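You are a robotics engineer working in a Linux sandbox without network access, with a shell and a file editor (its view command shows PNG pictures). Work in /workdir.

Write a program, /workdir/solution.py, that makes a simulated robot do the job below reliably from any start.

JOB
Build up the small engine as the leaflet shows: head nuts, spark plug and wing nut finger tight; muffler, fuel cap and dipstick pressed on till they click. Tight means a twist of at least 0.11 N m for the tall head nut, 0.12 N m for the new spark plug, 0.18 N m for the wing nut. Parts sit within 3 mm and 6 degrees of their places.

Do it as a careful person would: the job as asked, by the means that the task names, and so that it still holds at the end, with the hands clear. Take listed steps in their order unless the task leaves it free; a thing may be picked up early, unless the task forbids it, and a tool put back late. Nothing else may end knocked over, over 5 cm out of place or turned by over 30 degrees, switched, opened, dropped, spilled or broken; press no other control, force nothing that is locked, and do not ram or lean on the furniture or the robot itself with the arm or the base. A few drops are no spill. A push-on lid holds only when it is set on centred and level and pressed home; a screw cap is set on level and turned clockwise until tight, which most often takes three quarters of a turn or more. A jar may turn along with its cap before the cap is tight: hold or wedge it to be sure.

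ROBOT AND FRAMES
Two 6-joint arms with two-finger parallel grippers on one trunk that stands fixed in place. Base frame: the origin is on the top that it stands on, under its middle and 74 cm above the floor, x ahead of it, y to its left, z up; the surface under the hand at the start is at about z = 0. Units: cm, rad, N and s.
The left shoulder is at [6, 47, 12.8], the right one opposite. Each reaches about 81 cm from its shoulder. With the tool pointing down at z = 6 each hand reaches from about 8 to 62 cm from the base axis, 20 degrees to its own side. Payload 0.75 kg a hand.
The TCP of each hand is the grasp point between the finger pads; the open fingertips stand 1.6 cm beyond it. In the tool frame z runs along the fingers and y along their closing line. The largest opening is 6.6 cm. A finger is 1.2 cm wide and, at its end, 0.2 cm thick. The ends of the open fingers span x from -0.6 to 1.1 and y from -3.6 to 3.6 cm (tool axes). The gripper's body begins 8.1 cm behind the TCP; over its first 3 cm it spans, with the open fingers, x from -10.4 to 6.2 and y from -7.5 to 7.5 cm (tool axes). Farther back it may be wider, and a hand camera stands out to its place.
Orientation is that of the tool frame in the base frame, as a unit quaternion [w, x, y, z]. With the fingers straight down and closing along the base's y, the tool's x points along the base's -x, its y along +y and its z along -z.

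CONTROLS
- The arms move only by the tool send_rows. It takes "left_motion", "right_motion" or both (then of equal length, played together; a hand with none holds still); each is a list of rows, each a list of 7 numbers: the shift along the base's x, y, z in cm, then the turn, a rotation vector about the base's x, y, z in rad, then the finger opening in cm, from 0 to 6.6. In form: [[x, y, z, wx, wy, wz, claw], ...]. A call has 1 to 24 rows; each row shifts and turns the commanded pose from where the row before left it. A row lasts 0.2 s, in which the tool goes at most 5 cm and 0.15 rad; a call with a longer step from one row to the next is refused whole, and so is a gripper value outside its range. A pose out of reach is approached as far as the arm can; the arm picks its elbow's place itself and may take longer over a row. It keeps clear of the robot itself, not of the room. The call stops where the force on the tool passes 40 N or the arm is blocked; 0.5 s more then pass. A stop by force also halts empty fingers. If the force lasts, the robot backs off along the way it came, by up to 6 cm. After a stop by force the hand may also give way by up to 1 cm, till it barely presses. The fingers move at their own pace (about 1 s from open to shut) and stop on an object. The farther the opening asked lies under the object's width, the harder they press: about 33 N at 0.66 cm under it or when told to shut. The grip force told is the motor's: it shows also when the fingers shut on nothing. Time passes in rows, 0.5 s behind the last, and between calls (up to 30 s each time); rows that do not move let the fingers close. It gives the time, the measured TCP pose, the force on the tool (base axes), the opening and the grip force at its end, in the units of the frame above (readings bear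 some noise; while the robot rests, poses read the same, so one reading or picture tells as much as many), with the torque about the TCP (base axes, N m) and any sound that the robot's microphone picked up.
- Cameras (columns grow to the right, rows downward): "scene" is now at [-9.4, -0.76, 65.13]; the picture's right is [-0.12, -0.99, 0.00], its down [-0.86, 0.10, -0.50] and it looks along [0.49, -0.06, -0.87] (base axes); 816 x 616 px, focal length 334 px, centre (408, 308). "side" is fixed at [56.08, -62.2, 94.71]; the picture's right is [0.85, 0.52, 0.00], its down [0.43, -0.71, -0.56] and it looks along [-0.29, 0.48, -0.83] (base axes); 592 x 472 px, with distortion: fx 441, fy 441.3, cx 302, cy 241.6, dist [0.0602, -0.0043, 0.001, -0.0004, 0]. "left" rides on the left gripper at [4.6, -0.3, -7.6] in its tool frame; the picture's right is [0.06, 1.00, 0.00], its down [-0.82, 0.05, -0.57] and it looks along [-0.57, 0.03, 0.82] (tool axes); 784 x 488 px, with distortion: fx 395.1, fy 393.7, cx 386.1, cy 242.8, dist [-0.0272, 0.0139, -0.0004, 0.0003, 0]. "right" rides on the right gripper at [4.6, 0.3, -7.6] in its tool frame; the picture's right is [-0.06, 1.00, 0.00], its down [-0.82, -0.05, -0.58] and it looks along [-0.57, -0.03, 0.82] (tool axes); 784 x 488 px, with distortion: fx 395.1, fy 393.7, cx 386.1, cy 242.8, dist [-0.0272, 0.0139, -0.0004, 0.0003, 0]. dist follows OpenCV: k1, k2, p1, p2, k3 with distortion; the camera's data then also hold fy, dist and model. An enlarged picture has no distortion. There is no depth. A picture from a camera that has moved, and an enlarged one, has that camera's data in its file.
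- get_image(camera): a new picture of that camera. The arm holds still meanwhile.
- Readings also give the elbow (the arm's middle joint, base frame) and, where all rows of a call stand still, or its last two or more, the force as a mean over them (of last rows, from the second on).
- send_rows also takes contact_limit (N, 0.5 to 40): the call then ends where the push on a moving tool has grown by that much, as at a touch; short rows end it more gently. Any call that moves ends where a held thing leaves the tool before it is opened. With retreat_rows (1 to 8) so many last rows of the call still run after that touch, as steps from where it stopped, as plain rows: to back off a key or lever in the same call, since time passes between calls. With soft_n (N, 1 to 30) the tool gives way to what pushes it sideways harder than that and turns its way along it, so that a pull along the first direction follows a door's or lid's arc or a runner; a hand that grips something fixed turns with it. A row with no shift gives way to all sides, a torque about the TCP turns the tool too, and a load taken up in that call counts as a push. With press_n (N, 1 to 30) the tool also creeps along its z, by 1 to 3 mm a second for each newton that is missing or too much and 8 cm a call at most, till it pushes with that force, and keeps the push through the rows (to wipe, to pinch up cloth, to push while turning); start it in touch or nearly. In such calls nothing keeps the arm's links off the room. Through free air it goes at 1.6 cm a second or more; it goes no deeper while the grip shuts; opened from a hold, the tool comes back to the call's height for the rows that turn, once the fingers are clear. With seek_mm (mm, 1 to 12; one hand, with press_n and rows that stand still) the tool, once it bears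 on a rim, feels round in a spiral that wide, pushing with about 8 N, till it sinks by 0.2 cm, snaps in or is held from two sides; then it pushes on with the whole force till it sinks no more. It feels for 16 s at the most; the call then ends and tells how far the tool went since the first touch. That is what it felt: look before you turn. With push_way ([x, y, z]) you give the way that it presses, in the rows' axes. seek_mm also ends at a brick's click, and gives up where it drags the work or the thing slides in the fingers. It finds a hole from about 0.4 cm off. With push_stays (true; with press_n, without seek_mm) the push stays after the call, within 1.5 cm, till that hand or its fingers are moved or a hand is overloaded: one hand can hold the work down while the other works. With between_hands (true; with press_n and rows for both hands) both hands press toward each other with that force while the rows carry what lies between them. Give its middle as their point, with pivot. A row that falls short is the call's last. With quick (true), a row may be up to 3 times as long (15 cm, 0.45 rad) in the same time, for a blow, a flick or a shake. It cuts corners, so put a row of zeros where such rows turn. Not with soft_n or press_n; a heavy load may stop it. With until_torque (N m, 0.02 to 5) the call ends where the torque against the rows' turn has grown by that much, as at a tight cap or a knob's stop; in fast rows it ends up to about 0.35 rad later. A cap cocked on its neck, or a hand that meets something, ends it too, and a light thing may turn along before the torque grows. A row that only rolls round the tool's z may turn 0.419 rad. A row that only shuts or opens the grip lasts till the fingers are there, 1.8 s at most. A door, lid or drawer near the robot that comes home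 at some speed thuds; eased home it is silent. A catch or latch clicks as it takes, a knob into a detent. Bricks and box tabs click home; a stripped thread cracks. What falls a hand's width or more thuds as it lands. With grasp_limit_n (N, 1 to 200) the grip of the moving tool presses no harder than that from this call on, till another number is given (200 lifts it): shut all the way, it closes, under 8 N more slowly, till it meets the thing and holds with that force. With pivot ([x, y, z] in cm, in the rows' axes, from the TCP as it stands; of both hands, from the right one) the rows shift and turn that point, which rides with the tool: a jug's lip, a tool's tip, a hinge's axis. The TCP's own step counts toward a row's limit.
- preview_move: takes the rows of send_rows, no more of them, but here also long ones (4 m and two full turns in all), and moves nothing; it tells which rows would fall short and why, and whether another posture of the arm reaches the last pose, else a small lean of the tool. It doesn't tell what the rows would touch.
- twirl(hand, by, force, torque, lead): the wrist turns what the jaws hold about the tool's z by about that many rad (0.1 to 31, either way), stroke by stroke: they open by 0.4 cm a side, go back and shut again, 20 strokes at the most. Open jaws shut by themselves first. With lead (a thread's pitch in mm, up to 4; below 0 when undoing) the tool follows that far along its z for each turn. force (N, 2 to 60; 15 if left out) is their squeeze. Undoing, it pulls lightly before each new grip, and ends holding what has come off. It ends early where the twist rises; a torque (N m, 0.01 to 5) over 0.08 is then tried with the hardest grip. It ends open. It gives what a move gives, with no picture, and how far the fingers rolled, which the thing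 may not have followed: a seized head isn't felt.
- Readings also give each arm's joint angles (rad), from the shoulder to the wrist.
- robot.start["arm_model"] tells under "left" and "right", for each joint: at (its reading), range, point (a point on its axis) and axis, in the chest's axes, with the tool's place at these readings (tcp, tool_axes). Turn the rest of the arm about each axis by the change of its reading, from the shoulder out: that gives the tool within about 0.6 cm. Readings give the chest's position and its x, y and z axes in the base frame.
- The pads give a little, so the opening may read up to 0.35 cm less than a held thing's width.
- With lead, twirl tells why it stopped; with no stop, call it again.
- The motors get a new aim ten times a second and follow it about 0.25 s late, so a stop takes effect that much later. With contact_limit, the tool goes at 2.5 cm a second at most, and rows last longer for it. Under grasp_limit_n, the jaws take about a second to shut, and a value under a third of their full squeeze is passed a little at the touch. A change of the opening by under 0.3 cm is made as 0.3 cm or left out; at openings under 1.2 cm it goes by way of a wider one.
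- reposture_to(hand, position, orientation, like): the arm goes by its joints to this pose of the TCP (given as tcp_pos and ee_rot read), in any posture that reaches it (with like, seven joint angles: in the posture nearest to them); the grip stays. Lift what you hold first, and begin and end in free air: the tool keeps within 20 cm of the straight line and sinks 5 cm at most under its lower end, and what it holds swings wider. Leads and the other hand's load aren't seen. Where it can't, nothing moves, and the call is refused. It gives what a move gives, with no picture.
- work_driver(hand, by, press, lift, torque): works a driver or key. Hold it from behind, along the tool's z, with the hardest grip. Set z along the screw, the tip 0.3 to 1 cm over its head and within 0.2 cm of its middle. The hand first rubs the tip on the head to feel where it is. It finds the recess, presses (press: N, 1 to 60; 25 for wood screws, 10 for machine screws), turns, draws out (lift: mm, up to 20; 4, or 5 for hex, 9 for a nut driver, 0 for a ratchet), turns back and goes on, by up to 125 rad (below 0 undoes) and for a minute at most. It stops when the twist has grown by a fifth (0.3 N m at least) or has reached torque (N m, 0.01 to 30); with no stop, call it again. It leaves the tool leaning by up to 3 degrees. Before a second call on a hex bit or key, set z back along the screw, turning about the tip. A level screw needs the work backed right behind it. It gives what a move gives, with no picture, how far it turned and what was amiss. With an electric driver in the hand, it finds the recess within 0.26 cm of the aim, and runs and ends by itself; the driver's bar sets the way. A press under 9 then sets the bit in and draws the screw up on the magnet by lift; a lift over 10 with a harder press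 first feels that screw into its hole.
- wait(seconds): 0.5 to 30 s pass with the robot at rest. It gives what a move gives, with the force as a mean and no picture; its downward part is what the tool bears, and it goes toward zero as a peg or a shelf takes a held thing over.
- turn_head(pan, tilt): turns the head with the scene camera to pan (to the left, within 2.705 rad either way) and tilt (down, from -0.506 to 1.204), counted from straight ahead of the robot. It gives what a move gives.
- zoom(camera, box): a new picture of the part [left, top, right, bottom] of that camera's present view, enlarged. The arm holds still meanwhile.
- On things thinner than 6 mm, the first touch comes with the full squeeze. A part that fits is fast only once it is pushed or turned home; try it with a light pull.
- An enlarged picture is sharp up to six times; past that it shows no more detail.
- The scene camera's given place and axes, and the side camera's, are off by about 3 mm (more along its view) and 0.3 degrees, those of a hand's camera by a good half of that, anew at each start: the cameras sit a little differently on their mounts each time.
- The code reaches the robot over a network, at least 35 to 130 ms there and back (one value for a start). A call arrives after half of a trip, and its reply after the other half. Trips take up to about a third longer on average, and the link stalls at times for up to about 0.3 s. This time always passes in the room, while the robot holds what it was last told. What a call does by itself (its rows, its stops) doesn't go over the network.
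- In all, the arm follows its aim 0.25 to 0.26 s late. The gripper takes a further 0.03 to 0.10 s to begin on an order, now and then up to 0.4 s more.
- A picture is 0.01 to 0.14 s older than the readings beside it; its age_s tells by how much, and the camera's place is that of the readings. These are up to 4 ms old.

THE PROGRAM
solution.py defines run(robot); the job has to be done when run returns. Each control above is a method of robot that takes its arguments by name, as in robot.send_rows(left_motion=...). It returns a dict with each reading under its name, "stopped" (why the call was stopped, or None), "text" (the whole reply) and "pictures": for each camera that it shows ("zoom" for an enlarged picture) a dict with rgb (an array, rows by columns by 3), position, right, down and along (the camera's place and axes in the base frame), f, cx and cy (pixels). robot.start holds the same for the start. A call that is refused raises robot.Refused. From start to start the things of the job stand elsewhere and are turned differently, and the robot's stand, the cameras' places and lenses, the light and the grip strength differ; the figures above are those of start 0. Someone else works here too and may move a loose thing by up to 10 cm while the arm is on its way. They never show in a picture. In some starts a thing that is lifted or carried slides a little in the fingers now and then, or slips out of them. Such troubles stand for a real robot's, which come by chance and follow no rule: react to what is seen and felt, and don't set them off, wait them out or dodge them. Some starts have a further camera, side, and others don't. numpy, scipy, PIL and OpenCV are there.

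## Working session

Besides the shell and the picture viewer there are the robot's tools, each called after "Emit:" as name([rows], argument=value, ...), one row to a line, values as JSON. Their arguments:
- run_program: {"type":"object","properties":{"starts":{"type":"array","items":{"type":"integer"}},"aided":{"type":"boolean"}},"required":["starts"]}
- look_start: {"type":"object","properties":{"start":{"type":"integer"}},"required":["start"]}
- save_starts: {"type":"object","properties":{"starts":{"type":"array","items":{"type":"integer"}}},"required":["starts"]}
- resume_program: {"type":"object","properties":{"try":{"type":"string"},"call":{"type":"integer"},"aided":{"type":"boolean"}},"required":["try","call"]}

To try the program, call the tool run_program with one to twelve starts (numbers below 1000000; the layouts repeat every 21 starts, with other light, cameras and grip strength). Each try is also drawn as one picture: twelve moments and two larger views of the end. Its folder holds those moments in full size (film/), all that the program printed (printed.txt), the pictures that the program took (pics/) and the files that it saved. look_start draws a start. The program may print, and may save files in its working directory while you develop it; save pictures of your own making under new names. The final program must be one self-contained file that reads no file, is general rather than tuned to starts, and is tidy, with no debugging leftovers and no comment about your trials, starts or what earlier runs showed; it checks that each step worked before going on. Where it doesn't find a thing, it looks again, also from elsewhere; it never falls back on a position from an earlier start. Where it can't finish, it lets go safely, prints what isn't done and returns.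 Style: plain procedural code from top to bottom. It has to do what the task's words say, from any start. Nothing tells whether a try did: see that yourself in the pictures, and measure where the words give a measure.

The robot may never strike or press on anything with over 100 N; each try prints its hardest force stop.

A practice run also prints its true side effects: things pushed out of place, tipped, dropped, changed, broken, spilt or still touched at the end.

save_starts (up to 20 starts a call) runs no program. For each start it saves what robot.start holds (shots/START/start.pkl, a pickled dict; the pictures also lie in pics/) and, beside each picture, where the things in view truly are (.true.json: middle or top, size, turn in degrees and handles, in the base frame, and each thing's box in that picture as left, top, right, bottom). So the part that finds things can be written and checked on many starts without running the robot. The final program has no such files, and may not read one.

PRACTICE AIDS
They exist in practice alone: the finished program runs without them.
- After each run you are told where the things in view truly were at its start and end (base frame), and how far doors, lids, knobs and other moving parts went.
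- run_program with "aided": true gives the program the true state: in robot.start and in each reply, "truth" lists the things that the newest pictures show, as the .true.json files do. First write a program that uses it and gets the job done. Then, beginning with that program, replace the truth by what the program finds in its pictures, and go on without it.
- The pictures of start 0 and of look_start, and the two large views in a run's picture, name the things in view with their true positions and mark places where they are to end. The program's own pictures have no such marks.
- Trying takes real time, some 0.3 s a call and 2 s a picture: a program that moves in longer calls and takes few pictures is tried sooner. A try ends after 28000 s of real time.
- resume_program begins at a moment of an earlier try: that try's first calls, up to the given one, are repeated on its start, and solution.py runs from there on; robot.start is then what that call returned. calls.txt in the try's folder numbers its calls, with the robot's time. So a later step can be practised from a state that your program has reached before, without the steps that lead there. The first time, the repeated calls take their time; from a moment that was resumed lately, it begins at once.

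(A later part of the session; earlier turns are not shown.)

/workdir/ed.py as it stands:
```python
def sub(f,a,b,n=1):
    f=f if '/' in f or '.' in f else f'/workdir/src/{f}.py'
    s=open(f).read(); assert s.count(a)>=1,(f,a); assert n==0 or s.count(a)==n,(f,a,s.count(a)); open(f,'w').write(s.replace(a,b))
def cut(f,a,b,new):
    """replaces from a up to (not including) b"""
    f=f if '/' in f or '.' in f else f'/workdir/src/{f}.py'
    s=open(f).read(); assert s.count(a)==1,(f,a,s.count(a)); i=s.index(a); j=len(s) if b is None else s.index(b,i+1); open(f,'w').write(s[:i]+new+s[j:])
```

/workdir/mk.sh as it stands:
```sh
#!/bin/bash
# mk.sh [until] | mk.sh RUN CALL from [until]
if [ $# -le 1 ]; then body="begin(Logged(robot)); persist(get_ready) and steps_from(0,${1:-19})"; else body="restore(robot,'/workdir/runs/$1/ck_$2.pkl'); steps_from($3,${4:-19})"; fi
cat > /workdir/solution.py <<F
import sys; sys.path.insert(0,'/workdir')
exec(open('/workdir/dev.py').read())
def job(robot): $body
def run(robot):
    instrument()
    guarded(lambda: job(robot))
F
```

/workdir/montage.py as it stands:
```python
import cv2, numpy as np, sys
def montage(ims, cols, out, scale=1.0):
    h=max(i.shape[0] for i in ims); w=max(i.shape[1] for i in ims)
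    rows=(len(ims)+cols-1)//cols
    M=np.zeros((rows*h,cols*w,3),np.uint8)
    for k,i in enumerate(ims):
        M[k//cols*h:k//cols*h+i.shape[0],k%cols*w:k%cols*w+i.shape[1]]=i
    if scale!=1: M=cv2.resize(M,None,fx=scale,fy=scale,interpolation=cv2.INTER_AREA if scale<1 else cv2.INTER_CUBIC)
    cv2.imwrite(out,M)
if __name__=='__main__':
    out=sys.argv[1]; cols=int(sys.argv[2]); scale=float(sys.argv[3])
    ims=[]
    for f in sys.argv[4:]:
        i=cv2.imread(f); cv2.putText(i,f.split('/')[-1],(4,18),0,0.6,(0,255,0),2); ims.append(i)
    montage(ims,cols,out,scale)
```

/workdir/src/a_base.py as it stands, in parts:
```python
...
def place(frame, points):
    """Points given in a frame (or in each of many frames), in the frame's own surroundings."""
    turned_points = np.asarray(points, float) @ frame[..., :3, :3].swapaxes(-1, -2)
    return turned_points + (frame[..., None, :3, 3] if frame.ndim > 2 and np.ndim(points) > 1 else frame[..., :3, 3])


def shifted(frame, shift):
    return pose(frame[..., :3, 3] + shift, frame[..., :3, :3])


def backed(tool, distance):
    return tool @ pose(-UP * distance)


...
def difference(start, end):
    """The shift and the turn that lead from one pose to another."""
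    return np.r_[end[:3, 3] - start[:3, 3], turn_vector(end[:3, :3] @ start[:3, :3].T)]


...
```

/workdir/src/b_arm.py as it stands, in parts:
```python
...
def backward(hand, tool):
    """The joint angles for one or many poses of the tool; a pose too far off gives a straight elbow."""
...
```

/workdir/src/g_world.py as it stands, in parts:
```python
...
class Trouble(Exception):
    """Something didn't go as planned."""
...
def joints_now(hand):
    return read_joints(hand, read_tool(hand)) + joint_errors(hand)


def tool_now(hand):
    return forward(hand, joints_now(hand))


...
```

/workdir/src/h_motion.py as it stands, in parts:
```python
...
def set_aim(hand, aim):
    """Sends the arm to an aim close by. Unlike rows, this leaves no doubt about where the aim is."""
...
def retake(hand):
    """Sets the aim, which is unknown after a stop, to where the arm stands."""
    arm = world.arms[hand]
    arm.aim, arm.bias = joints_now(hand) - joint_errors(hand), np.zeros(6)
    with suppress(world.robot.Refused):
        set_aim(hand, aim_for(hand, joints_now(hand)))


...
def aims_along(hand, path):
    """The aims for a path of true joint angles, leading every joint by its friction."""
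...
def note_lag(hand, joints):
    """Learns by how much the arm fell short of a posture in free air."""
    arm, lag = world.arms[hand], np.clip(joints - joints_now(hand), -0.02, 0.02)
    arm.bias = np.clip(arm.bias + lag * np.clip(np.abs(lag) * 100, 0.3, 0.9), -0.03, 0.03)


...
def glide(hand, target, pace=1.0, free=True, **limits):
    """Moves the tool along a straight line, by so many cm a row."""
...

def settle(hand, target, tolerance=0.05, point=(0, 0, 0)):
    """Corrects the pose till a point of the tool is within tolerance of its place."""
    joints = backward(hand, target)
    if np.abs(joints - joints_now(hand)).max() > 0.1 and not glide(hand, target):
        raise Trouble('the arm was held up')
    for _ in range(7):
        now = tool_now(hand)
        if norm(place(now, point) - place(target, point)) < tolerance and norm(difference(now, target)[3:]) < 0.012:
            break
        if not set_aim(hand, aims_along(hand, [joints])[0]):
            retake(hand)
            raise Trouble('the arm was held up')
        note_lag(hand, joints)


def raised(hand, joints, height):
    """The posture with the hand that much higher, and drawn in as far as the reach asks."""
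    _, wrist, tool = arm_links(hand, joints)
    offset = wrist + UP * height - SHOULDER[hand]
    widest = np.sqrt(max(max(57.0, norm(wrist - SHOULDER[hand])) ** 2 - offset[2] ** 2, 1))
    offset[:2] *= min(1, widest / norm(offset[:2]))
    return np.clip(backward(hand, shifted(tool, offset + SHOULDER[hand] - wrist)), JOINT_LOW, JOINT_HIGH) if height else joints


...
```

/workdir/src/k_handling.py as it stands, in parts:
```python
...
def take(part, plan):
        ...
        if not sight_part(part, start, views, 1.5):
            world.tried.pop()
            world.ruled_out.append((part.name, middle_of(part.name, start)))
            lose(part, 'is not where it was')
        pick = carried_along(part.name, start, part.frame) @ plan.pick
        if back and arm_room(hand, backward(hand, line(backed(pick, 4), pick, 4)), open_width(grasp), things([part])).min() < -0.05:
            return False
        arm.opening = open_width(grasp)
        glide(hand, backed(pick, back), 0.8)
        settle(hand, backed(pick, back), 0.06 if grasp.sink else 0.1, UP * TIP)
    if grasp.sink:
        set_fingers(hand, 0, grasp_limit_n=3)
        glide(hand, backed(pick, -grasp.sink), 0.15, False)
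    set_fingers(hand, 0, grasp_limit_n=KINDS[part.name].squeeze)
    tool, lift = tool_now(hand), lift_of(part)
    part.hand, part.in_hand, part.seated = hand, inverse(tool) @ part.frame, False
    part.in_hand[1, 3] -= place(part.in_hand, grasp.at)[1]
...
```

```bash
cd /workdir; cat harness.py dev.py lg ed.py devtruth.py offline.py; ls runs | tail -20
```

```text
"""Development harness: logs calls, saves overlays and checkpoints. exec'd into dev's globals."""
import os, traceback
class Logged:
    def __init__(s,robot,n=0):
        s.r=robot; s.start=robot.start; s.Refused=robot.Refused; s.n=n; s.truth={}; s.log=[]; s.eat(robot.start); s.verbose=False
    def eat(s,r):
        T=r.get('truth') or []
        if isinstance(T,dict): T=T.get('things',[])
        s.last_truth=T
        for t in T: s.truth[(t['name'],tuple(t['centre']))]=t
    def __getattr__(s,name):
        def call(**k):
            r=getattr(s.r,name)(**k); s.n+=1; s.eat(r)
            s.log.append((s.n,name,k,{a:b for a,b in r.items() if a not in('pictures','truth')}))
            odd=[f'{a}={str(b)[:110]}' for a,b in r.items() if (a=='stopped' and b) or 'reach' in a or 'sound' in a or 'hear' in a]
            if odd: say('   !',name,*odd)
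            if s.verbose in k: h=[a[:-7] for a in k if 'motion' in a][0]; say('   .',{a:b for a,b in k.items() if 'motion' not in a},r[h+'_tcp_pos'],r[h+'_ft_force'],brief(r))
            return r
        return call
KNOWN=('stopped','text','pictures','truth','time_s','chest position','chest axes','head pan, tilt')
def brief(r):
    return ' '.join(f'{a}={b}' for a,b in r.items() if a not in KNOWN and not a.startswith(('left_','right_')) and 'joints allow' not in a)
def say(*a):
    with open('log.txt','a') as f: print(f"[{getattr(world,'robot',None) and world.robot.n}|{world.reading['time_s']:.0f}s]" if hasattr(world,'reading') else '',*a,file=f)
def state(h):
    r=world.reading; return f"w={r[h+'_gripper_width']} g={r[h+'_grasp_force']} F={r[h+'_ft_force']} M={r[h+'_wrist_torque']}"
def checkpoint(tag):
    d={k:v for k,v in vars(world).items() if k!='robot'}
    for v in d['lenses'].values(): v.levels={}; v.things=[]
    pickle.dump(d,open(f'ck_{world.robot.n}.pkl','wb')); say('== checkpoint',tag)
def restore(robot,path):
    vars(world).update(pickle.load(open(path,'rb'))); world.robot=Logged(robot,int(path.split('ck_')[-1][:-4]))
def snap(tag,view,items,point,half,px=420):
    os.makedirs('ov',exist_ok=True); snap.k+=1
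    cv2.imwrite(f'ov/{world.robot.n:04d}_{snap.k%100:02d}_{tag.replace(" ","_")}.jpg',draw(view,items,crop=(point,half,px),gain=1.25,label=f'{world.robot.n} {tag}'),[1,88])
snap.k=0
def keep(tag,**k):
    """Stores a view with its context for work offline."""
    os.makedirs('views',exist_ok=True)
    vs=[SimpleNamespace(**{**vars(v),'levels':{},'things':[],'rgb':cv2.imencode('.jpg',v.rgb,[1,97])[1]}) for v in k.pop('views')]
    pickle.dump(dict(k,views=vs,things=things(),tag=tag),open(f'views/{world.robot.n:04d}_{tag.replace(" ","_")}.pkl','wb'))
def unkeep(f):
    d=pickle.load(open(f,'rb'))
    for v in d['views']: v.rgb=cv2.imdecode(v.rgb,1)
    return d
def wrap(name):
    def deco(f):
        inner=globals()[name]; globals()[name]=lambda *a,**k: f(inner,*a,**k)
    return deco
LAST=SimpleNamespace(result=None,all=[])
def instrument():
    @wrap('fit')
    def _(f,*a,**k): LAST.result=f(*a,**k); LAST.all=LAST.all[-20:]+[LAST.result]; return LAST.result
    @wrap('search')
    def _(f,*a,**k): LAST.result=f(*a,**k); return LAST.result
    @wrap('sight_engine')
    def _(f,view,reach=0.25):
        E=world.engine; F=view.frame; r=f(view,reach); R=LAST.result
        say(f'  engine {view.camera} score {R.score:.2f} n {R.count} off',place(inverse(E)@R.frame,UP*DECK)-UP*DECK,(difference(E,R.frame)[3:]/DEG).round(1),'' if r is None else f'left {place(inverse(world.engine)@r,UP*DECK)-UP*DECK}')
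        if r is None or reach>.5: snap('engine',view,[(shape_of('engine'),view.frame@inverse(F)@R.frame)],place(world.engine,UP*DECK),12,520)
        return r
    @wrap('sight_part')
    def _(f,part,P,views,*a,**k):
        ok=f(part,P,views,*a,**k); R=LAST.result; m=middle_of(part.name,R.frame)
        say(f'  part {part.name} {ok} score {R.score:.2f} n {R.count} off',m-middle_of(part.name,P),(difference(P,unspun(part.name,R.frame,P) if KINDS[part.name].folds!=2 else R.frame)[3:]/DEG).round(1))
        snap(f'see {part.name} {R.score:.2f}',views[0],[(shape_of(part.name),R.frame)],m,shape_of(part.name).size+.6); keep('see '+part.name,views=views,name=part.name,frame=R.frame,start=P); return ok
    @wrap('sight_seated')
    def _(f,part,*a,**k):
        P=part.frame; h=f(part,*a,**k); R=LAST.result; m=middle_of(part.name,R.frame)
        say(f'  seated {part.name} {h if h is None else round(h,2)} score {R.score:.2f} n {R.count} at',place(inverse(world.engine@part.seat),R.frame[:3,3]),'tilt',round(tilt(R.frame)/DEG,1))
        for v in LAST.views: snap(f'set {part.name} {R.score:.2f}',v,[(shape_of(part.name),R.frame)],m,shape_of(part.name).size+1.2)
        keep('set '+part.name,views=LAST.views,name=part.name,frame=R.frame,start=P,seat=LAST.seat); return h
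    @wrap('views_round')
    def _(f,*a,**k): LAST.views,LAST.seat=f(*a,**k); return LAST.views,LAST.seat
    @wrap('fit_engine')
    def _(f,view,reach):
        r=f(view,reach); R=LAST.result
        if reach==0.7:
            say(f'  engine side {view.camera} score {R.score:.2f} n {R.count} off',place(inverse(world.engine)@R.frame,UP*DECK)-UP*DECK,(difference(world.engine,R.frame)[3:]/DEG).round(1))
            if r is None: snap('engine',view,[(shape_of('engine'),R.frame)],place(world.engine,UP*DECK),12,520)
        return r
    @wrap('sight_held')
    def _(f,part,views,*a,**k):
        P=part.in_hand; LAST.all=[]; T=tool_now(part.hand)
        try: f(part,views,*a,**k)
        finally:
            R=min(LAST.all,key=lambda r:norm(r.frame-T@part.in_hand)); Q=inverse(T)@R.frame; m=middle_of(part.name,R.frame)
            say(f'  held {part.name} score {R.score:.2f} ({LAST.all[0].score:.2f}/{LAST.result.score:.2f}) n {R.count} off',middle_of(part.name,Q)-middle_of(part.name,P),(difference(P,unspun(part.name,Q,P))[3:]/DEG).round(1),f'w={width_now(part.hand)}')
            for v in views: snap(f'held {part.name} {R.score:.2f}',v,[(shape_of(part.name),R.frame)],m,shape_of(part.name).size+.8)
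            keep('held '+part.name,views=views,name=part.name,frame=R.frame,tool=T,start=T@P)
    @wrap('roll')
    def _(f,hand,angle,opening,*a,**k):
        q=joints_now(hand)[5]; ok=f(hand,angle,opening,*a,**k)
        if opening<2 and (angle>.4 or twist_now(hand)>.19): say(f'  roll {joints_now(hand)[5]-q:.2f}/{angle:.2f} twist {twist_now(hand):.2f} w={width_now(hand)}',place(inverse(world.engine),place(tool_now(hand),UP)),round(180-tilt(tool_now(hand))/DEG,1))
        return ok
    @wrap('plan_move')
    def _(f,part,*a,**k):
        b=f(part,*a,**k)
        if any(part is p for p in world.parts): say(f'  plan {part.name} at',part.frame[:3,3].round(1),f'{b.cost:.2f}',*((b.hand,'lean',round(b.grasp.lean/DEG),backward(b.hand,b.pick).round(1),backward(b.hand,b.put).round(1)) if b.cost<1e9 else ()))
        return b
    @wrap('settle')
    def _(f,hand,target,tolerance=0.05,point=(0,0,0)):
        n=world.robot.n; f(hand,target,tolerance,point); now=tool_now(hand)
        say(f'  settle {world.robot.n-n} calls',place(now,point)-place(target,point),round(norm(difference(target,now)[3:])/DEG,2))
    @wrap('height_over')
    def _(f,part,seat):
        r=f(part,seat); say('  over seat',place(inverse(seat),(tool_now(part.hand)@part.in_hand)[:3,3]),state(part.hand)); return r
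    @wrap('set_fingers')
    def _(f,hand,*a,**k): f(hand,*a,**k); say('  fingers',a,state(hand))
    @wrap('identify')
    def _(f,blob,view):
        n=len(things()); r=f(blob,view); c,rad=circle_round(blob)
        if view.camera!='scene' and (r or len(blob)>30):
            new=things()[-1] if r else None
            say('  blob',view.camera,c[:2].round(),len(blob),new and new[0]); snap('blob',view,[(shape_of(new[0]),new[1])] if r else [],c,rad+2,240)
        return r
    @wrap('find_with')
    def _(f,camera):
        r=f(camera); say(' found with',camera,'missing',missing())
        if camera!='scene': keep('survey',views=[r[0]])
        return r
    @wrap('survey')
    def _(f):
        f(); say('survey:',*[f'{p.name}{middle_of(p.name,p.frame)[:2].round().astype(int)}' for p in world.parts if not p.seated]); checkpoint('survey')
    @wrap('fit_on')
    def _(f,name,seat):
        say('STEP',name)
        try: f(name,seat)
        except Exception as e: say('TROUBLE',e,[f'{q.name}:{q.lineno}' for q in traceback.extract_tb(e.__traceback__) if q.name!='_'][1:]); raise
        p=[p for p in world.parts if p.seat is seat and p.seated][0]; truth_of(p); world.count=getattr(world,'count',0)+1; checkpoint('done '+name)
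    @wrap('clear_hands')
    def _(f):
        try: f()
        except Exception as e: say('TROUBLE clear',e,[f'{q.name}:{q.lineno}' for q in traceback.extract_tb(e.__traceback__) if q.name!='_'][1:]); raise
    @wrap('press_home')
    def _(f,part):
        world.robot.verbose='press_n'
        try: return f(part)
        finally: world.robot.verbose=False
def steps_from(n,until=19):
    steps=[(name,seat) for name,kind in KINDS.items() for seat in kind.seats]
    for p in world.parts:
        if p.seat is not None: p.seat=[q for m,q in steps if m==p.name and np.allclose(q[:2,3],p.seat[:2,3])][0]
    for k in range(n,until):
        world.count=k
        if not persist(fit_on,*steps[k]): print('gave up at',steps[k][0]); break
    persist(clear_hands)
def start_number(): return int(os.getcwd().split('start')[-1].split('_')[0])
def guarded(f):
    t=time.time()
    try: f()
    except Exception as e: say(traceback.format_exc()); print(repr(e))
    say('real',round(time.time()-t),'cpu',round(time.process_time())); pickle.dump(world.robot.log,open('log.pkl','wb'))

def sheet(files,out='/workdir/v/a.png',cols=5,px=300):
    montage([cv2.resize(i,(px,px*i.shape[0]//i.shape[1]),interpolation=cv2.INTER_AREA) for i in map(cv2.imread,files)],cols,out)
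def check(part,hand):
    m=middle_of(part.name,part.frame)
    for cam in (hand,'scene'):
        v=look(cam) if cam==hand else look('scene',m,6); hide_behind([v],[part]); snap('set '+part.name,v,[(shape_of(part.name),part.frame)],m,shape_of(part.name).size+1.5)
        keep('set '+part.name,views=[v],name=part.name,frame=part.frame)
    truth_of(part,m)
def truth_of(part,m=None):
    m=middle_of(part.name,part.frame) if m is None else m
    say('  truth',[(np.round(t['centre']-m,2),t['centre'][2],t['yaw'],t['tilt']) for t in world.robot.last_truth if NAMES.get(t['name'])==part.name and norm(m-t['centre'])<6])
import glob, pickle, json, time, sys
def load_src(g, upto='z'):
    for f in sorted(glob.glob('/workdir/src/*.py')):
        if f.split('/')[-1][0]<=upto: exec(compile(open(f).read(),f,'exec'),g)
load_src(globals())
np.set_printoptions(precision=2,suppress=True,linewidth=170)
from montage import montage
from cam import loadcam, loadrun
def draw(view,items,scale=1,crop=None,gain=1.0,label=None):
    """items: (shape,frame[,colour]); crop: (point, half size cm)"""
    im=cv2.convertScaleAbs(view.rgb[:,:,::-1],alpha=gain); o=np.zeros(2)
    if crop is not None:
        c=project(view,np.array(crop[0],float)); r=crop[1]*pixels_per_cm(view,np.array(crop[0],float)); scale=crop[2]/(2*r); o=c-r
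        im=cv2.warpAffine(im,np.c_[np.eye(2)*scale,-o*scale],(crop[2],crop[2]),flags=cv2.INTER_CUBIC)
    else: im=cv2.warpAffine(im,np.c_[np.eye(2)*scale,[0,0]],tuple((view.size*scale).astype(int)),flags=cv2.INTER_CUBIC)
    for it in items:
        e=visible_edges(it[0],it[1],view)
        for u in (project(view,place(it[1],e[:,:3]))-o)*scale: cv2.circle(im,(int(u[0]*16),int(u[1]*16)),14,it[2] if len(it)>2 else (0,255,0),-1,cv2.LINE_AA,4)
    if label: cv2.putText(im,label,(4,18),0,0.55,(255,255,0),2)
    return im
exec(open('/workdir/devtruth.py').read())
exec(open('/workdir/harness.py').read())
#!/bin/bash
# lg RUN [from] [to]: compact log
awk -F'[][|]' -v a=${2:-37} -v b=${3:-99999} '/^\[/{on=($2>=a&&$2<=b)} on' /workdir/runs/$1/log.txt | grep -v "${SKIP:-engine \|settle \|^    \|^  File}" | sed 's/  */ /g; s/\[ /[/g; s/ \]/]/g; s/array//g; s/score //; s/True //' | cut -c1-${W:-150}
def sub(f,a,b,n=1):
    f=f if '/' in f or '.' in f else f'/workdir/src/{f}.py'
    s=open(f).read(); assert s.count(a)>=1,(f,a); assert n==0 or s.count(a)==n,(f,a,s.count(a)); open(f,'w').write(s.replace(a,b))
def cut(f,a,b,new):
    """replaces from a up to (not including) b"""
    f=f if '/' in f or '.' in f else f'/workdir/src/{f}.py'
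    s=open(f).read(); assert s.count(a)==1,(f,a,s.count(a)); i=s.index(a); j=len(s) if b is None else s.index(b,i+1); open(f,'w').write(s[:i]+new+s[j:])
NAMES={'intake valve':'intake valve','exhaust valve':'exhaust valve','dowel sleeve':'dowel sleeve','copper head gasket':'gasket','cylinder head':'head','tall head nut':'head nut','new spark plug':'spark plug','air cleaner pan':'pan','pleated element':'element','air cleaner lid':'lid','wing nut':'wing nut','tank strainer':'strainer','muffler':'muffler','fuel cap':'fuel cap','dipstick':'dipstick'}
def truth_frame(t):
    n=NAMES.get(t['name'])
    if n is None: return None,None
    sh=shape_of(n); h=sh.high[2]-sh.margin; y=t['yaw']*DEG
    if t['tilt']<45: R=about_z(y+(np.pi/2 if n in('head','gasket') else 0))
    elif n=='head nut': R=about_z(y)@about_y(t['tilt']*DEG)
    else: R=about_z(y-np.pi/2)@about_y(t['tilt']*DEG)@about_z(np.pi/2)
    return n,pose(np.array(t['centre'])-R[:,2]*h/2,R)
def truth_parts(k):
    seen={}
    for f in glob.glob(f'/workdir/shots/{k}/pics/*.true.json'):
        for t in json.load(open(f))['things']: seen[(t['name'],tuple(t['centre']))]=t
    return [truth_frame(t) for t in seen.values() if t['name'] in NAMES]
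from dev import *
class Fake:
    """Replays the head camera of a survey run."""
    def __init__(s,k,run='024'):
        d=pickle.load(open(f'/workdir/runs/{run}_start{k}/survey.pkl','rb')); s.d=d; s.n=0; s.k=k
        vars(world).update(pickle.load(open(glob.glob(f'/workdir/runs/{run}_start{k}/ck_*.pkl')[0],'rb'))); world.robot=s; world.furniture={}; world.ruled_out=[]
        t0=d['tiles'][0]; s.p={a:b for a,b in t0.items() if a not in('jpg','box')}
        ims=[cv2.imdecode(t['jpg'],1) for t in d['tiles']]; h,w=ims[0].shape[:2]; s.z=w/136
        s.mosaic=np.vstack([np.hstack(ims[r*6:r*6+6])[2*(r>0):][:612] for r in range(5)]); s.truth={i:t for i,t in enumerate(d['truth'])}
        s.whole=d['whole']
    def get_image(s,camera):
        v=s.whole; s.n+=1
        return {'pictures':{'scene':dict(s.p,rgb=v.rgb,f=v.focal[0],cx=v.centre[0]+.5,cy=v.centre[1]+.5)}}
    def zoom(s,camera,box):
        s.n+=1; l,t,r,b=box; k=min(816/(r-l),616/(b-t)); W,H=round((r-l)*k),round((b-t)*k); q=k/s.z; v=s.whole
        src=s.mosaic[int(t*s.z):int(b*s.z),int(l*s.z):int(r*s.z)]
        src=cv2.copyMakeBorder(src,0,int(b*s.z)-int(t*s.z)-src.shape[0],0,0,cv2.BORDER_REPLICATE)
        rgb=cv2.resize(src,(W,H),interpolation=cv2.INTER_AREA)
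        return {'pictures':{'zoom':dict(s.p,rgb=rgb,f=v.focal[0]*k,cx=(v.centre[0]+.5-l)*k,cy=(v.centre[1]+.5-t)*k)}}
021_start6
022_start6
023_start6
024_start0
024_start1
024_start2
024_start3
024_start4
024_start5
024_start6
024_start7
024_start8
024_start9
025_start1
025_start4
025_start7
026_start0
027_start0
028_start1
028_start7
```

```bash
cd /workdir; python3 - <<'E'
from ed import *
cut('h_motion','def settle(','def raised(','''def settle(hand, target, tolerance=0.05, point=(0, 0, 0)):
    """Corrects the pose till a point of the tool is within tolerance of its place, or just clear of what lies under it."""
    arm, bias = world.arms[hand], world.arms[hand].bias
    if np.abs(backward(hand, target) - joints_now(hand)).max() > 0.1 and not glide(hand, target):
        raise Trouble('the arm was held up')
    for _ in range(7):
        now = tool_now(hand)
        miss = place(now, point) - place(target, point)
        if miss[2] > 0 and world.reading[hand + '_ft_force'][2] > 13:
            target, arm.bias = shifted(target, UP * (miss[2] + 0.03)), bias
        elif norm(miss) < tolerance and norm(difference(now, target)[3:]) < 0.012:
            break
        joints = backward(hand, target)
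        if not set_aim(hand, aims_along(hand, [joints])[0]):
            retake(hand)
            raise Trouble('the arm was held up')
        note_lag(hand, joints)


''')
sub('k_handling',"glide(hand, backed(pick, back), 0.8)","glide(hand, backed(pick, back), 0.8, back > 0)")
E
./lg 028_start1 37 330 | head -60; ./mk.sh; cat solution.py
```

```text
[57|68s] found with scene missing ['head nut']
[60|95s] blob right [44. 24.] 185 None
[61|95s] blob right [55. 24.] 76 None
[62|95s] blob right [48. -6.] 139 head nut
[63|95s] blob right [43. -5.] 134 head nut
[63|95s] found with right missing []
[63|95s] survey: head[31 23] gasket[44 29] muffler[55 25] strainer[50 17] dowel sleeve[43 17] dipstick[46 -39] spark plug[46 -34] lid[35 -35] wing nut
[63|95s] == checkpoint survey
[63|95s] STEP intake valve
[88|95s] plan intake valve at [22. -40.5 0.4] inf
[97|95s] ! preview_move every row is in reach=
[119|95s] ! preview_move every row is in reach=
[148|95s] plan intake valve at [22. -40.5 0.4] 4.33 right lean 105 [0.3 -0. 2.5 0.2 1.1 -2.2] [1.3 0.7 1.2 0.4 1.1 -1.4]
[150|127s] part intake valve 0.53 n 152 off [-0.09 -0.16 -0.08] [-0.2 0.1 -2.]
[152|129s] part intake valve 0.55 n 304 off [-0.09 -0. -0.12] [-0.4 -0.5 0.3]
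[159|134s] ! reposture_to stopped=stopped (right hand): the force on the tool passed its limit at 42 N (the readings are from after the stop); t
[160|136s] TROUBLE the arm was held up ['bring:192', 'take:129', '<lambda>:48', 'settle:169']
[162|142s] STEP intake valve
[177|142s] plan intake valve at [21.9 -40.4 0.3] inf
[233|142s] ! preview_move every row is in reach=
[241|142s] ! preview_move every row is in reach=
[255|142s] plan intake valve at [21.9 -40.4 0.3] 5.23 right lean -128 [-0. 0.1 2.5 0.5 1.2 0.3] [-0.3 0.6 1.7 0.4 1.6 0.5]
[257|173s] part intake valve 0.55 n 157 off [0.04 0. -0.07] [-0.1 -0.1 -0.]
[262|177s] part intake valve 0.54 n 318 off [0.01 0.01 -0.09] [0. 0.1 -0.3]
[265|180s] fingers (0,) w=0.44 g=32.6 F=[-1.6, -1.8, 1.0] M=[-0.02, -0.24, 0.1]
[267|182s] held intake valve 0.67 (0.67/0.65) n 121 off [0.02 -0.09 -0.06] [-0.1 1.2 0.1] w=0.44
[271|189s] fingers (3.1399999999999997,) w=3.16 g=0.1 F=[2.1, -0.6, 2.4] M=[-0.13, 0.11, -0.04]
[272|190s] plan intake valve at [40.6 -50.7 0.3] 2.63 right lean 45 [0.4 0.1 2.4 -1.1 0.7 -1.] [0.8 0.7 0.8 0.7 2. -1.9]
[275|201s] part intake valve 0.57 n 156 off [0.03 -0.2 -0.09] [0.5 0.1 1.4]
[281|206s] part intake valve 0.55 n 277 off [0.01 -0.17 -0.04] [0.7 0.3 1.5]
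[283|209s] fingers (0,) w=0.44 g=33.2 F=[-0.9, 1.0, 3.2] M=[-0.1, 0.06, -0.05]
[285|210s] held intake valve 0.75 (0.75/0.75) n 65 off [0.02 0.07 0.04] [0.3 -0.5 -0.3] w=0.44
[291|220s] held intake valve 0.63 (0.63/0.69) n 283 off [0.01 -0.02 0.07] [0.2 0.8 -0.2] w=0.44
[298|224s] held intake valve 0.65 (0.54/0.65) n 294 off [-0.23 0.02 -0.15] [-0.1 0.9 0.1] w=0.44
[305|231s] over seat [0.04 0. 5.83] w=0.44 g=33.1 F=[12.2, 10.4, 3.2] M=[-0.11, 0.17, 0.05]
[309|232s] held intake valve 0.65 (0.48/0.65) n 274 off [0.25 -0.04 0.16] [-0.3 -0.2 0.3] w=0.44
[316|239s] over seat [0.04 -0.07 5.1] w=0.44 g=32.7 F=[-1.6, -1.3, 1.9] M=[-0.02, 0.01, -0.05]
[317|240s] over seat [0.02 0. 4.6] w=0.44 g=32.6 F=[16.4, 14.4, 1.9] M=[-0.08, 0.12, -0.02]
[318|241s] fingers (3.1399999999999997,) w=3.16 g=0.1 F=[16.3, 16.4, 4.1] M=[-0.17, 0.13, -0.01]
[322|243s] seated intake valve 0.07 0.64 n 205 at [-0.03 0.03 0.05] tilt 0.3
[322|243s] truth [(([-0.16, 0.13, -0.05]), 12.5, -155.0, 0)]
[322|243s] == checkpoint done intake valve
[322|243s] STEP exhaust valve
[323|243s] ! preview_move every row is in reach=
[323|243s] plan exhaust valve at [27.6 -58.3 0.2] 2.42 right lean 45 [0.2 0.1 2.4 -0.7 1.1 -0.6] [1.2 0.2 1.7 -0.8 0.9 1.4]
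[327|256s] part exhaust valve 0.76 n 160 off [0.03 0.01 -0.12] [-0. 0. -0.3]
[329|257s] part exhaust valve 0.77 n 286 off [0.03 0.05 -0.06] [0. 0. -0.3]
import sys; sys.path.insert(0,'/workdir')
exec(open('/workdir/dev.py').read())
def job(robot): begin(Logged(robot)); persist(get_ready) and steps_from(0,19)
def run(robot):
    instrument()
    guarded(lambda: job(robot))
```

Emit:
run_program(starts=[0,2,3,6,7,10], aided=true)

```text
start 0: the program ran to its end; ended at 1194 s after 920 calls; force stops 3, the hardest at 46 N; side effects: none; picture: runs/029_start0/film.png
truly, at the start (base frame, cm): intake valve middle [32.3, -14.5, 0.7], turned -75.0 degrees; exhaust valve middle [46.8, -5.1, 0.7], turned 37.0 degrees; dowel sleeve middle [34.8, 41.2, 0.7], turned -97.0 degrees; dowel sleeve middle [57.3, 13.1, 0.7], turned 85.0 degrees; copper head gasket middle [49.7, 26.7, 1.3], turned -80.0 degrees; cylinder head middle [18.5, 20.4, 1.5], turned -111.0 degrees; air cleaner pan middle [50.0, 5.9, 0.7], turned -89.0 degrees; pleated element middle [10.1, -0.3, 1.8], turned -158.0 degrees; air cleaner lid middle [20.8, -31.1, 0.6], turned -23.0 degrees; tank strainer middle [20.0, -0.8, 1.6], turned 99.0 degrees; tall head nut middle [7.6, -25.2, 0.9], turned -25.0 degrees; tall head nut middle [21.6, -46.8, 0.9], turned 80.0 degrees; tall head nut middle [27.5, -21.5, 0.9], turned -105.0 degrees; tall head nut middle [16.9, -19.5, 0.9], turned -143.0 degrees; new spark plug middle [44.0, -32.8, 6.4], turned -96.0 degrees; wing nut middle [36.3, -42.3, 0.8], turned -38.0 degrees
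truly, at the end (base frame, cm): intake valve middle [30.4, -0.1, 12.5], turned -111.0 degrees; exhaust valve middle [33.6, -0.1, 12.5], turned 120.0 degrees; dowel sleeve middle [29.0, 6.5, 16.0], turned -135.0 degrees; dowel sleeve middle [35.6, -1.5, 16.0], turned 36.0 degrees; copper head gasket middle [32.0, 2.5, 16.1], turned -89.0 degrees; cylinder head middle [32.0, 2.4, 17.7], turned -90.0 degrees; air cleaner pan middle [50.0, 5.9, 0.7], turned -89.0 degrees; pleated element middle [10.1, -0.3, 1.8], turned -158.0 degrees; air cleaner lid middle [20.8, -31.1, 0.6], turned -23.0 degrees; tank strainer middle [20.0, -0.8, 1.6], turned 99.0 degrees; tall head nut middle [29.0, 6.5, 19.6], turned -178.0 degrees; tall head nut middle [28.4, -1.5, 19.6], turned 138.0 degrees; tall head nut middle [35.6, -1.5, 19.6], turned -56.0 degrees; tall head nut middle [35.0, 6.5, 19.6], turned -127.0 degrees; new spark plug middle [32.0, 1.2, 21.6], turned -9.0 degrees; wing nut middle [36.3, -42.3, 0.8], turned -38.0 degrees
trouble: the arm was held up
trouble: there is no way to take the pan
trouble: there is no way to take the pan
trouble: there is no way to take the pan
trouble: there is no way to take the pan
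trouble: there is no way to take the pan
trouble: there is no way to take the pan
gave up at pan

start 2: the program ran to its end; ended at 446 s after 375 calls; force stops 0; side effects: none; picture: runs/029_start2/film.png
truly, at the start (base frame, cm): intake valve middle [13.8, -14.3, 0.7], turned -143.0 degrees; exhaust valve middle [5.5, -32.0, 0.7], turned 61.0 degrees; dowel sleeve middle [22.7, 49.7, 0.7], turned 29.0 degrees; copper head gasket middle [42.1, 23.5, 1.3], turned -91.0 degrees; cylinder head middle [52.9, 3.6, 1.5], turned 77.0 degrees; air cleaner pan middle [13.3, 6.9, 0.7], turned 58.0 degrees; pleated element middle [30.4, -30.1, 1.8], turned 77.0 degrees; air cleaner lid middle [31.9, -48.7, 0.6], turned 132.0 degrees; tank strainer middle [23.4, 21.3, 1.6], turned -158.0 degrees; tall head nut middle [31.8, -17.8, 0.9], turned -49.0 degrees; tall head nut middle [43.0, -43.2, 0.9], turned -35.0 degrees; tall head nut middle [24.3, -31.9, 0.9], turned 65.0 degrees; tall head nut middle [23.7, -15.0, 0.9], turned -91.0 degrees; new spark plug middle [45.3, -21.7, 6.4], turned -89.0 degrees; wing nut middle [39.9, -36.8, 0.8], turned 173.0 degrees; muffler middle [46.3, 40.7, 2.1], turned -106.0 degrees
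truly, at the end (base frame, cm): intake valve middle [30.4, -0.1, 12.5], turned 56.0 degrees; exhaust valve middle [33.6, -0.1, 12.5], turned 125.0 degrees; dowel sleeve middle [29.0, 6.5, 16.0], turned -46.0 degrees; copper head gasket middle [42.1, 23.5, 1.3], turned -91.0 degrees; cylinder head middle [52.9, 3.6, 1.5], turned 77.0 degrees; air cleaner pan middle [13.3, 6.9, 0.7], turned 58.0 degrees; pleated element middle [30.4, -30.1, 1.8], turned 77.0 degrees; air cleaner lid middle [31.9, -48.7, 0.6], turned 132.0 degrees; tank strainer middle [23.4, 21.3, 1.6], turned -158.0 degrees; tall head nut middle [31.8, -17.8, 0.9], turned -49.0 degrees; tall head nut middle [43.0, -43.2, 0.9], turned -35.0 degrees; tall head nut middle [24.3, -31.9, 0.9], turned 65.0 degrees; tall head nut middle [23.7, -15.0, 0.9], turned -91.0 degrees; new spark plug middle [45.3, -21.7, 6.4], turned -89.0 degrees; wing nut middle [39.9, -36.8, 0.8], turned 173.0 degrees; muffler middle [46.3, 40.7, 2.1], turned -106.0 degrees
trouble: the dowel sleeve does not go in
trouble: there is no way to take the dowel sleeve
trouble: there is no way to take the dowel sleeve
trouble: there is no way to take the dowel sleeve
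trouble: there is no way to take the dowel sleeve
trouble: there is no way to take the dowel sleeve
trouble: there is no way to take the dowel sleeve
gave up at dowel sleeve

start 3: the program ran to its end; ended at 1979 s after 1653 calls; force stops 4, the hardest at 49 N; side effects: none; picture: runs/029_start3/film.png
truly, at the start (base frame, cm): intake valve middle [52.4, 6.8, 0.7], turned -120.0 degrees; exhaust valve middle [33.1, -19.0, 0.7], turned 127.0 degrees; dowel sleeve middle [31.3, 18.8, 0.7], turned 170.0 degrees; dowel sleeve middle [51.7, 22.7, 0.7], turned 131.0 degrees; copper head gasket middle [41.5, 28.5, 1.3], turned -90.0 degrees; cylinder head middle [6.6, 23.9, 1.5], turned 149.0 degrees; air cleaner pan middle [29.2, -35.7, 0.7], turned 39.0 degrees; pleated element middle [52.8, -1.5, 1.8], turned -18.0 degrees; air cleaner lid middle [19.0, -16.2, 0.6], turned 50.0 degrees; tank strainer middle [29.6, 28.8, 1.6], turned -78.0 degrees; tall head nut middle [9.9, -3.3, 0.9], turned 56.0 degrees; tall head nut middle [42.6, -5.3, 0.9], turned 39.0 degrees; tall head nut middle [11.1, 2.9, 0.9], turned -56.0 degrees; tall head nut middle [16.3, -39.1, 0.9], turned -174.0 degrees; new spark plug middle [46.4, -30.9, 6.4], turned -86.0 degrees; wing nut middle [18.3, -32.9, 0.8], turned 20.0 degrees
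truly, at the end (base frame, cm): intake valve middle [30.4, -0.1, 12.5], turned -40.0 degrees; exhaust valve middle [33.7, -0.1, 12.5], turned 90.0 degrees; dowel sleeve middle [29.0, 6.5, 16.0], turned 141.0 degrees; copper head gasket middle [32.0, 2.5, 16.1], turned -90.0 degrees; cylinder head middle [32.0, 2.5, 17.6], turned -90.0 degrees; air cleaner pan middle [28.9, -8.0, 15.7], turned 57.0 degrees; pleated element middle [28.9, -8.0, 17.1], turned 12.0 degrees; air cleaner lid middle [29.0, -8.0, 18.6], turned 57.0 degrees; tank strainer middle [29.6, 28.8, 1.6], turned -78.0 degrees; tall head nut middle [35.6, -1.5, 19.6], turned -74.0 degrees; tall head nut middle [28.4, -1.5, 19.6], turned -73.0 degrees; tall head nut middle [29.0, 6.5, 19.6], turned 22.0 degrees; tall head nut middle [35.0, 6.5, 19.6], turned -101.0 degrees; new spark plug middle [32.0, 1.3, 21.6], turned 6.0 degrees; wing nut middle [11.9, 7.8, 0.7], turned 141.0 degrees; muffler middle [42.3, 40.3, 2.1], turned 164.0 degrees
trouble: the dowel sleeve is not where it was
trouble: the head is not in the hand
trouble: the arm was held up
trouble: the wing nut is not where it was
trouble: the wing nut is not on its place
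trouble: the wing nut is not on its place
trouble: the wing nut is not on its place
trouble: the wing nut is not on its place
trouble: the wing nut is not on its place
gave up at wing nut

start 6: the program ran to its end; ended at 240 s after 112 calls; force stops 0; side effects: none; picture: runs/029_start6/film.png
truly, at the start (base frame, cm): intake valve middle [34.3, -23.5, 0.7], turned -171.0 degrees; exhaust valve middle [42.2, -7.1, 0.7], turned -113.0 degrees; dowel sleeve middle [12.1, 4.5, 0.7], turned 107.0 degrees; dowel sleeve middle [15.3, 22.7, 0.7], turned -72.0 degrees; copper head gasket middle [40.6, 30.6, 1.3], turned -71.0 degrees; cylinder head middle [23.9, 27.5, 1.5], turned -75.0 degrees; air cleaner pan middle [51.2, 0.2, 0.7], turned 20.0 degrees; pleated element middle [15.9, -15.8, 1.8], turned 127.0 degrees; air cleaner lid middle [24.4, -38.9, 0.6], turned 0.0 degrees; tank strainer middle [9.2, 30.8, 1.6], turned 27.0 degrees; tall head nut middle [45.8, 8.5, 0.9], turned -170.0 degrees; tall head nut middle [11.3, 14.0, 0.9], turned 95.0 degrees; tall head nut middle [30.1, -17.6, 0.9], turned -116.0 degrees; tall head nut middle [41.1, -0.5, 0.9], turned -160.0 degrees; new spark plug middle [40.9, -29.5, 6.4], turned -88.0 degrees; wing nut middle [24.9, -18.4, 0.8], turned -117.0 degrees
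truly, at the end (base frame, cm): intake valve middle [25.4, -0.1, 12.5], turned -124.0 degrees; exhaust valve middle [42.2, -7.1, 0.7], turned -113.0 degrees; dowel sleeve middle [12.1, 4.5, 0.7], turned 107.0 degrees; dowel sleeve middle [15.3, 22.7, 0.7], turned -72.0 degrees; copper head gasket middle [40.6, 30.6, 1.3], turned -71.0 degrees; cylinder head middle [23.9, 27.5, 1.5], turned -75.0 degrees; air cleaner pan middle [51.2, 0.2, 0.7], turned 20.0 degrees; pleated element middle [15.9, -15.8, 1.8], turned 127.0 degrees; air cleaner lid middle [24.4, -38.9, 0.6], turned 0.0 degrees; tank strainer middle [9.2, 30.8, 1.6], turned 27.0 degrees; tall head nut middle [45.8, 8.5, 0.9], turned -170.0 degrees; tall head nut middle [11.3, 14.0, 0.9], turned 95.0 degrees; tall head nut middle [30.1, -17.6, 0.9], turned -116.0 degrees; tall head nut middle [41.1, -0.5, 0.9], turned -160.0 degrees; new spark plug middle [40.9, -29.5, 6.4], turned -88.0 degrees; wing nut middle [24.9, -18.4, 0.8], turned -117.0 degrees
trouble: there is no way to take the exhaust valve
trouble: there is no way to take the exhaust valve
trouble: there is no way to take the exhaust valve
trouble: there is no way to take the exhaust valve
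trouble: there is no way to take the exhaust valve
trouble: there is no way to take the exhaust valve
gave up at exhaust valve

start 7: the program ran to its end; ended at 1172 s after 839 calls; force stops 2, the hardest at 43 N; side effects: none; picture: runs/029_start7/film.png
truly, at the start (base frame, cm): intake valve middle [23.4, -17.6, 0.7], turned 171.0 degrees; exhaust valve middle [16.2, -31.2, 0.7], turned 114.0 degrees; dowel sleeve middle [22.2, 38.4, 0.7], turned -106.0 degrees; dowel sleeve middle [45.7, 21.0, 0.7], turned 84.0 degrees; copper head gasket middle [51.3, 30.1, 1.3], turned -79.0 degrees; cylinder head middle [29.8, 26.5, 1.5], turned 40.0 degrees; air cleaner pan middle [53.4, 7.6, 0.7], turned -50.0 degrees; pleated element middle [51.8, -1.6, 1.8], turned -86.0 degrees; air cleaner lid middle [10.3, -18.6, 0.6], turned -50.0 degrees; tank strainer middle [43.3, 40.8, 1.6], turned 179.0 degrees; tall head nut middle [25.5, -33.8, 0.9], turned -103.0 degrees; tall head nut middle [45.2, -2.2, 0.9], turned -62.0 degrees; tall head nut middle [44.9, -43.0, 0.9], turned 172.0 degrees; tall head nut middle [38.7, -44.5, 0.9], turned -69.0 degrees; new spark plug middle [35.4, -26.2, 6.4], turned -74.0 degrees; wing nut middle [29.9, -44.7, 0.8], turned 1.0 degrees
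truly, at the end (base frame, cm): intake valve middle [30.4, -0.1, 12.5], turned -145.0 degrees; exhaust valve middle [33.6, -0.1, 12.5], turned 98.0 degrees; copper head gasket middle [32.0, 2.5, 16.1], turned -90.0 degrees; cylinder head middle [32.1, 2.4, 17.6], turned -90.0 degrees; air cleaner pan middle [53.4, 7.6, 0.7], turned -50.0 degrees; pleated element middle [51.8, -1.6, 1.8], turned -86.0 degrees; air cleaner lid middle [10.3, -18.6, 0.6], turned -50.0 degrees; tank strainer middle [43.3, 40.8, 1.6], turned 179.0 degrees; tall head nut middle [35.0, 6.5, 19.6], turned 150.0 degrees; tall head nut middle [28.4, -1.5, 19.6], turned -108.0 degrees; tall head nut middle [35.6, -1.5, 19.6], turned -71.0 degrees; tall head nut middle [29.0, 6.5, 19.6], turned -145.0 degrees; new spark plug middle [32.1, 1.2, 21.6], turned 137.0 degrees; wing nut middle [29.9, -44.7, 0.8], turned 1.0 degrees; muffler middle [12.5, 28.3, 2.1], turned 39.0 degrees; fuel cap middle [44.7, 8.0, 1.0], turned -73.0 degrees
trouble: the arm was held up
trouble: there is no way to take the pan
trouble: there is no way to take the pan
trouble: there is no way to take the pan
trouble: there is no way to take the pan
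trouble: there is no way to take the pan
trouble: there is no way to take the pan
gave up at pan

start 10: the program ran to its end; ended at 1692 s after 1335 calls; force stops 0; side effects: none; picture: runs/029_start10/film.png
truly, at the start (base frame, cm): intake valve middle [19.4, -37.7, 0.7], turned -166.0 degrees; exhaust valve middle [45.0, -52.9, 0.7], turned -43.0 degrees; dowel sleeve middle [45.2, 19.1, 0.7], turned -98.0 degrees; dowel sleeve middle [17.2, 8.1, 0.7], turned 148.0 degrees; copper head gasket middle [53.2, 17.8, 1.3], turned -94.0 degrees; cylinder head middle [11.3, 28.4, 1.5], turned -78.0 degrees; air cleaner pan middle [21.3, -24.8, 0.7], turned 11.0 degrees; pleated element middle [15.1, -1.9, 1.8], turned 98.0 degrees; air cleaner lid middle [24.7, -54.4, 0.6], turned -37.0 degrees; tank strainer middle [10.9, 10.0, 1.6], turned 144.0 degrees; tall head nut middle [9.4, -16.5, 0.9], turned -29.0 degrees; tall head nut middle [10.9, -22.7, 0.9], turned 33.0 degrees; tall head nut middle [29.2, -29.4, 0.9], turned 159.0 degrees; tall head nut middle [30.8, -24.6, 0.9], turned 27.0 degrees; new spark plug middle [43.5, -36.4, 6.4], turned -77.0 degrees; wing nut middle [28.8, -43.7, 0.8], turned -83.0 degrees
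truly, at the end (base frame, cm): intake valve middle [30.4, -10.1, 12.5], turned -126.0 degrees; exhaust valve middle [33.6, -10.1, 12.5], turned 31.0 degrees; dowel sleeve middle [35.6, -11.5, 16.0], turned -45.0 degrees; dowel sleeve middle [29.0, -3.5, 16.0], turned 134.0 degrees; copper head gasket middle [32.0, -7.4, 16.1], turned -90.0 degrees; cylinder head middle [32.0, -7.6, 17.6], turned -90.0 degrees; air cleaner pan middle [29.0, -18.0, 15.7], turned 0.0 degrees; pleated element middle [29.0, -18.0, 17.1], turned 94.0 degrees; air cleaner lid middle [29.0, -18.0, 18.6], turned 45.0 degrees; tank strainer middle [33.2, 3.6, 14.3], turned 170.0 degrees; tall head nut middle [35.6, -11.5, 19.6], turned -54.0 degrees; tall head nut middle [35.0, -3.5, 19.6], turned -109.0 degrees; tall head nut middle [29.0, -3.5, 19.6], turned -93.0 degrees; tall head nut middle [28.4, -11.5, 19.6], turned -179.0 degrees; new spark plug middle [32.0, -8.8, 21.6], turned 35.0 degrees; wing nut middle [29.0, -18.0, 20.2], turned -109.0 degrees
trouble: the arm was held up
trouble: the fuel cap stands too high
```

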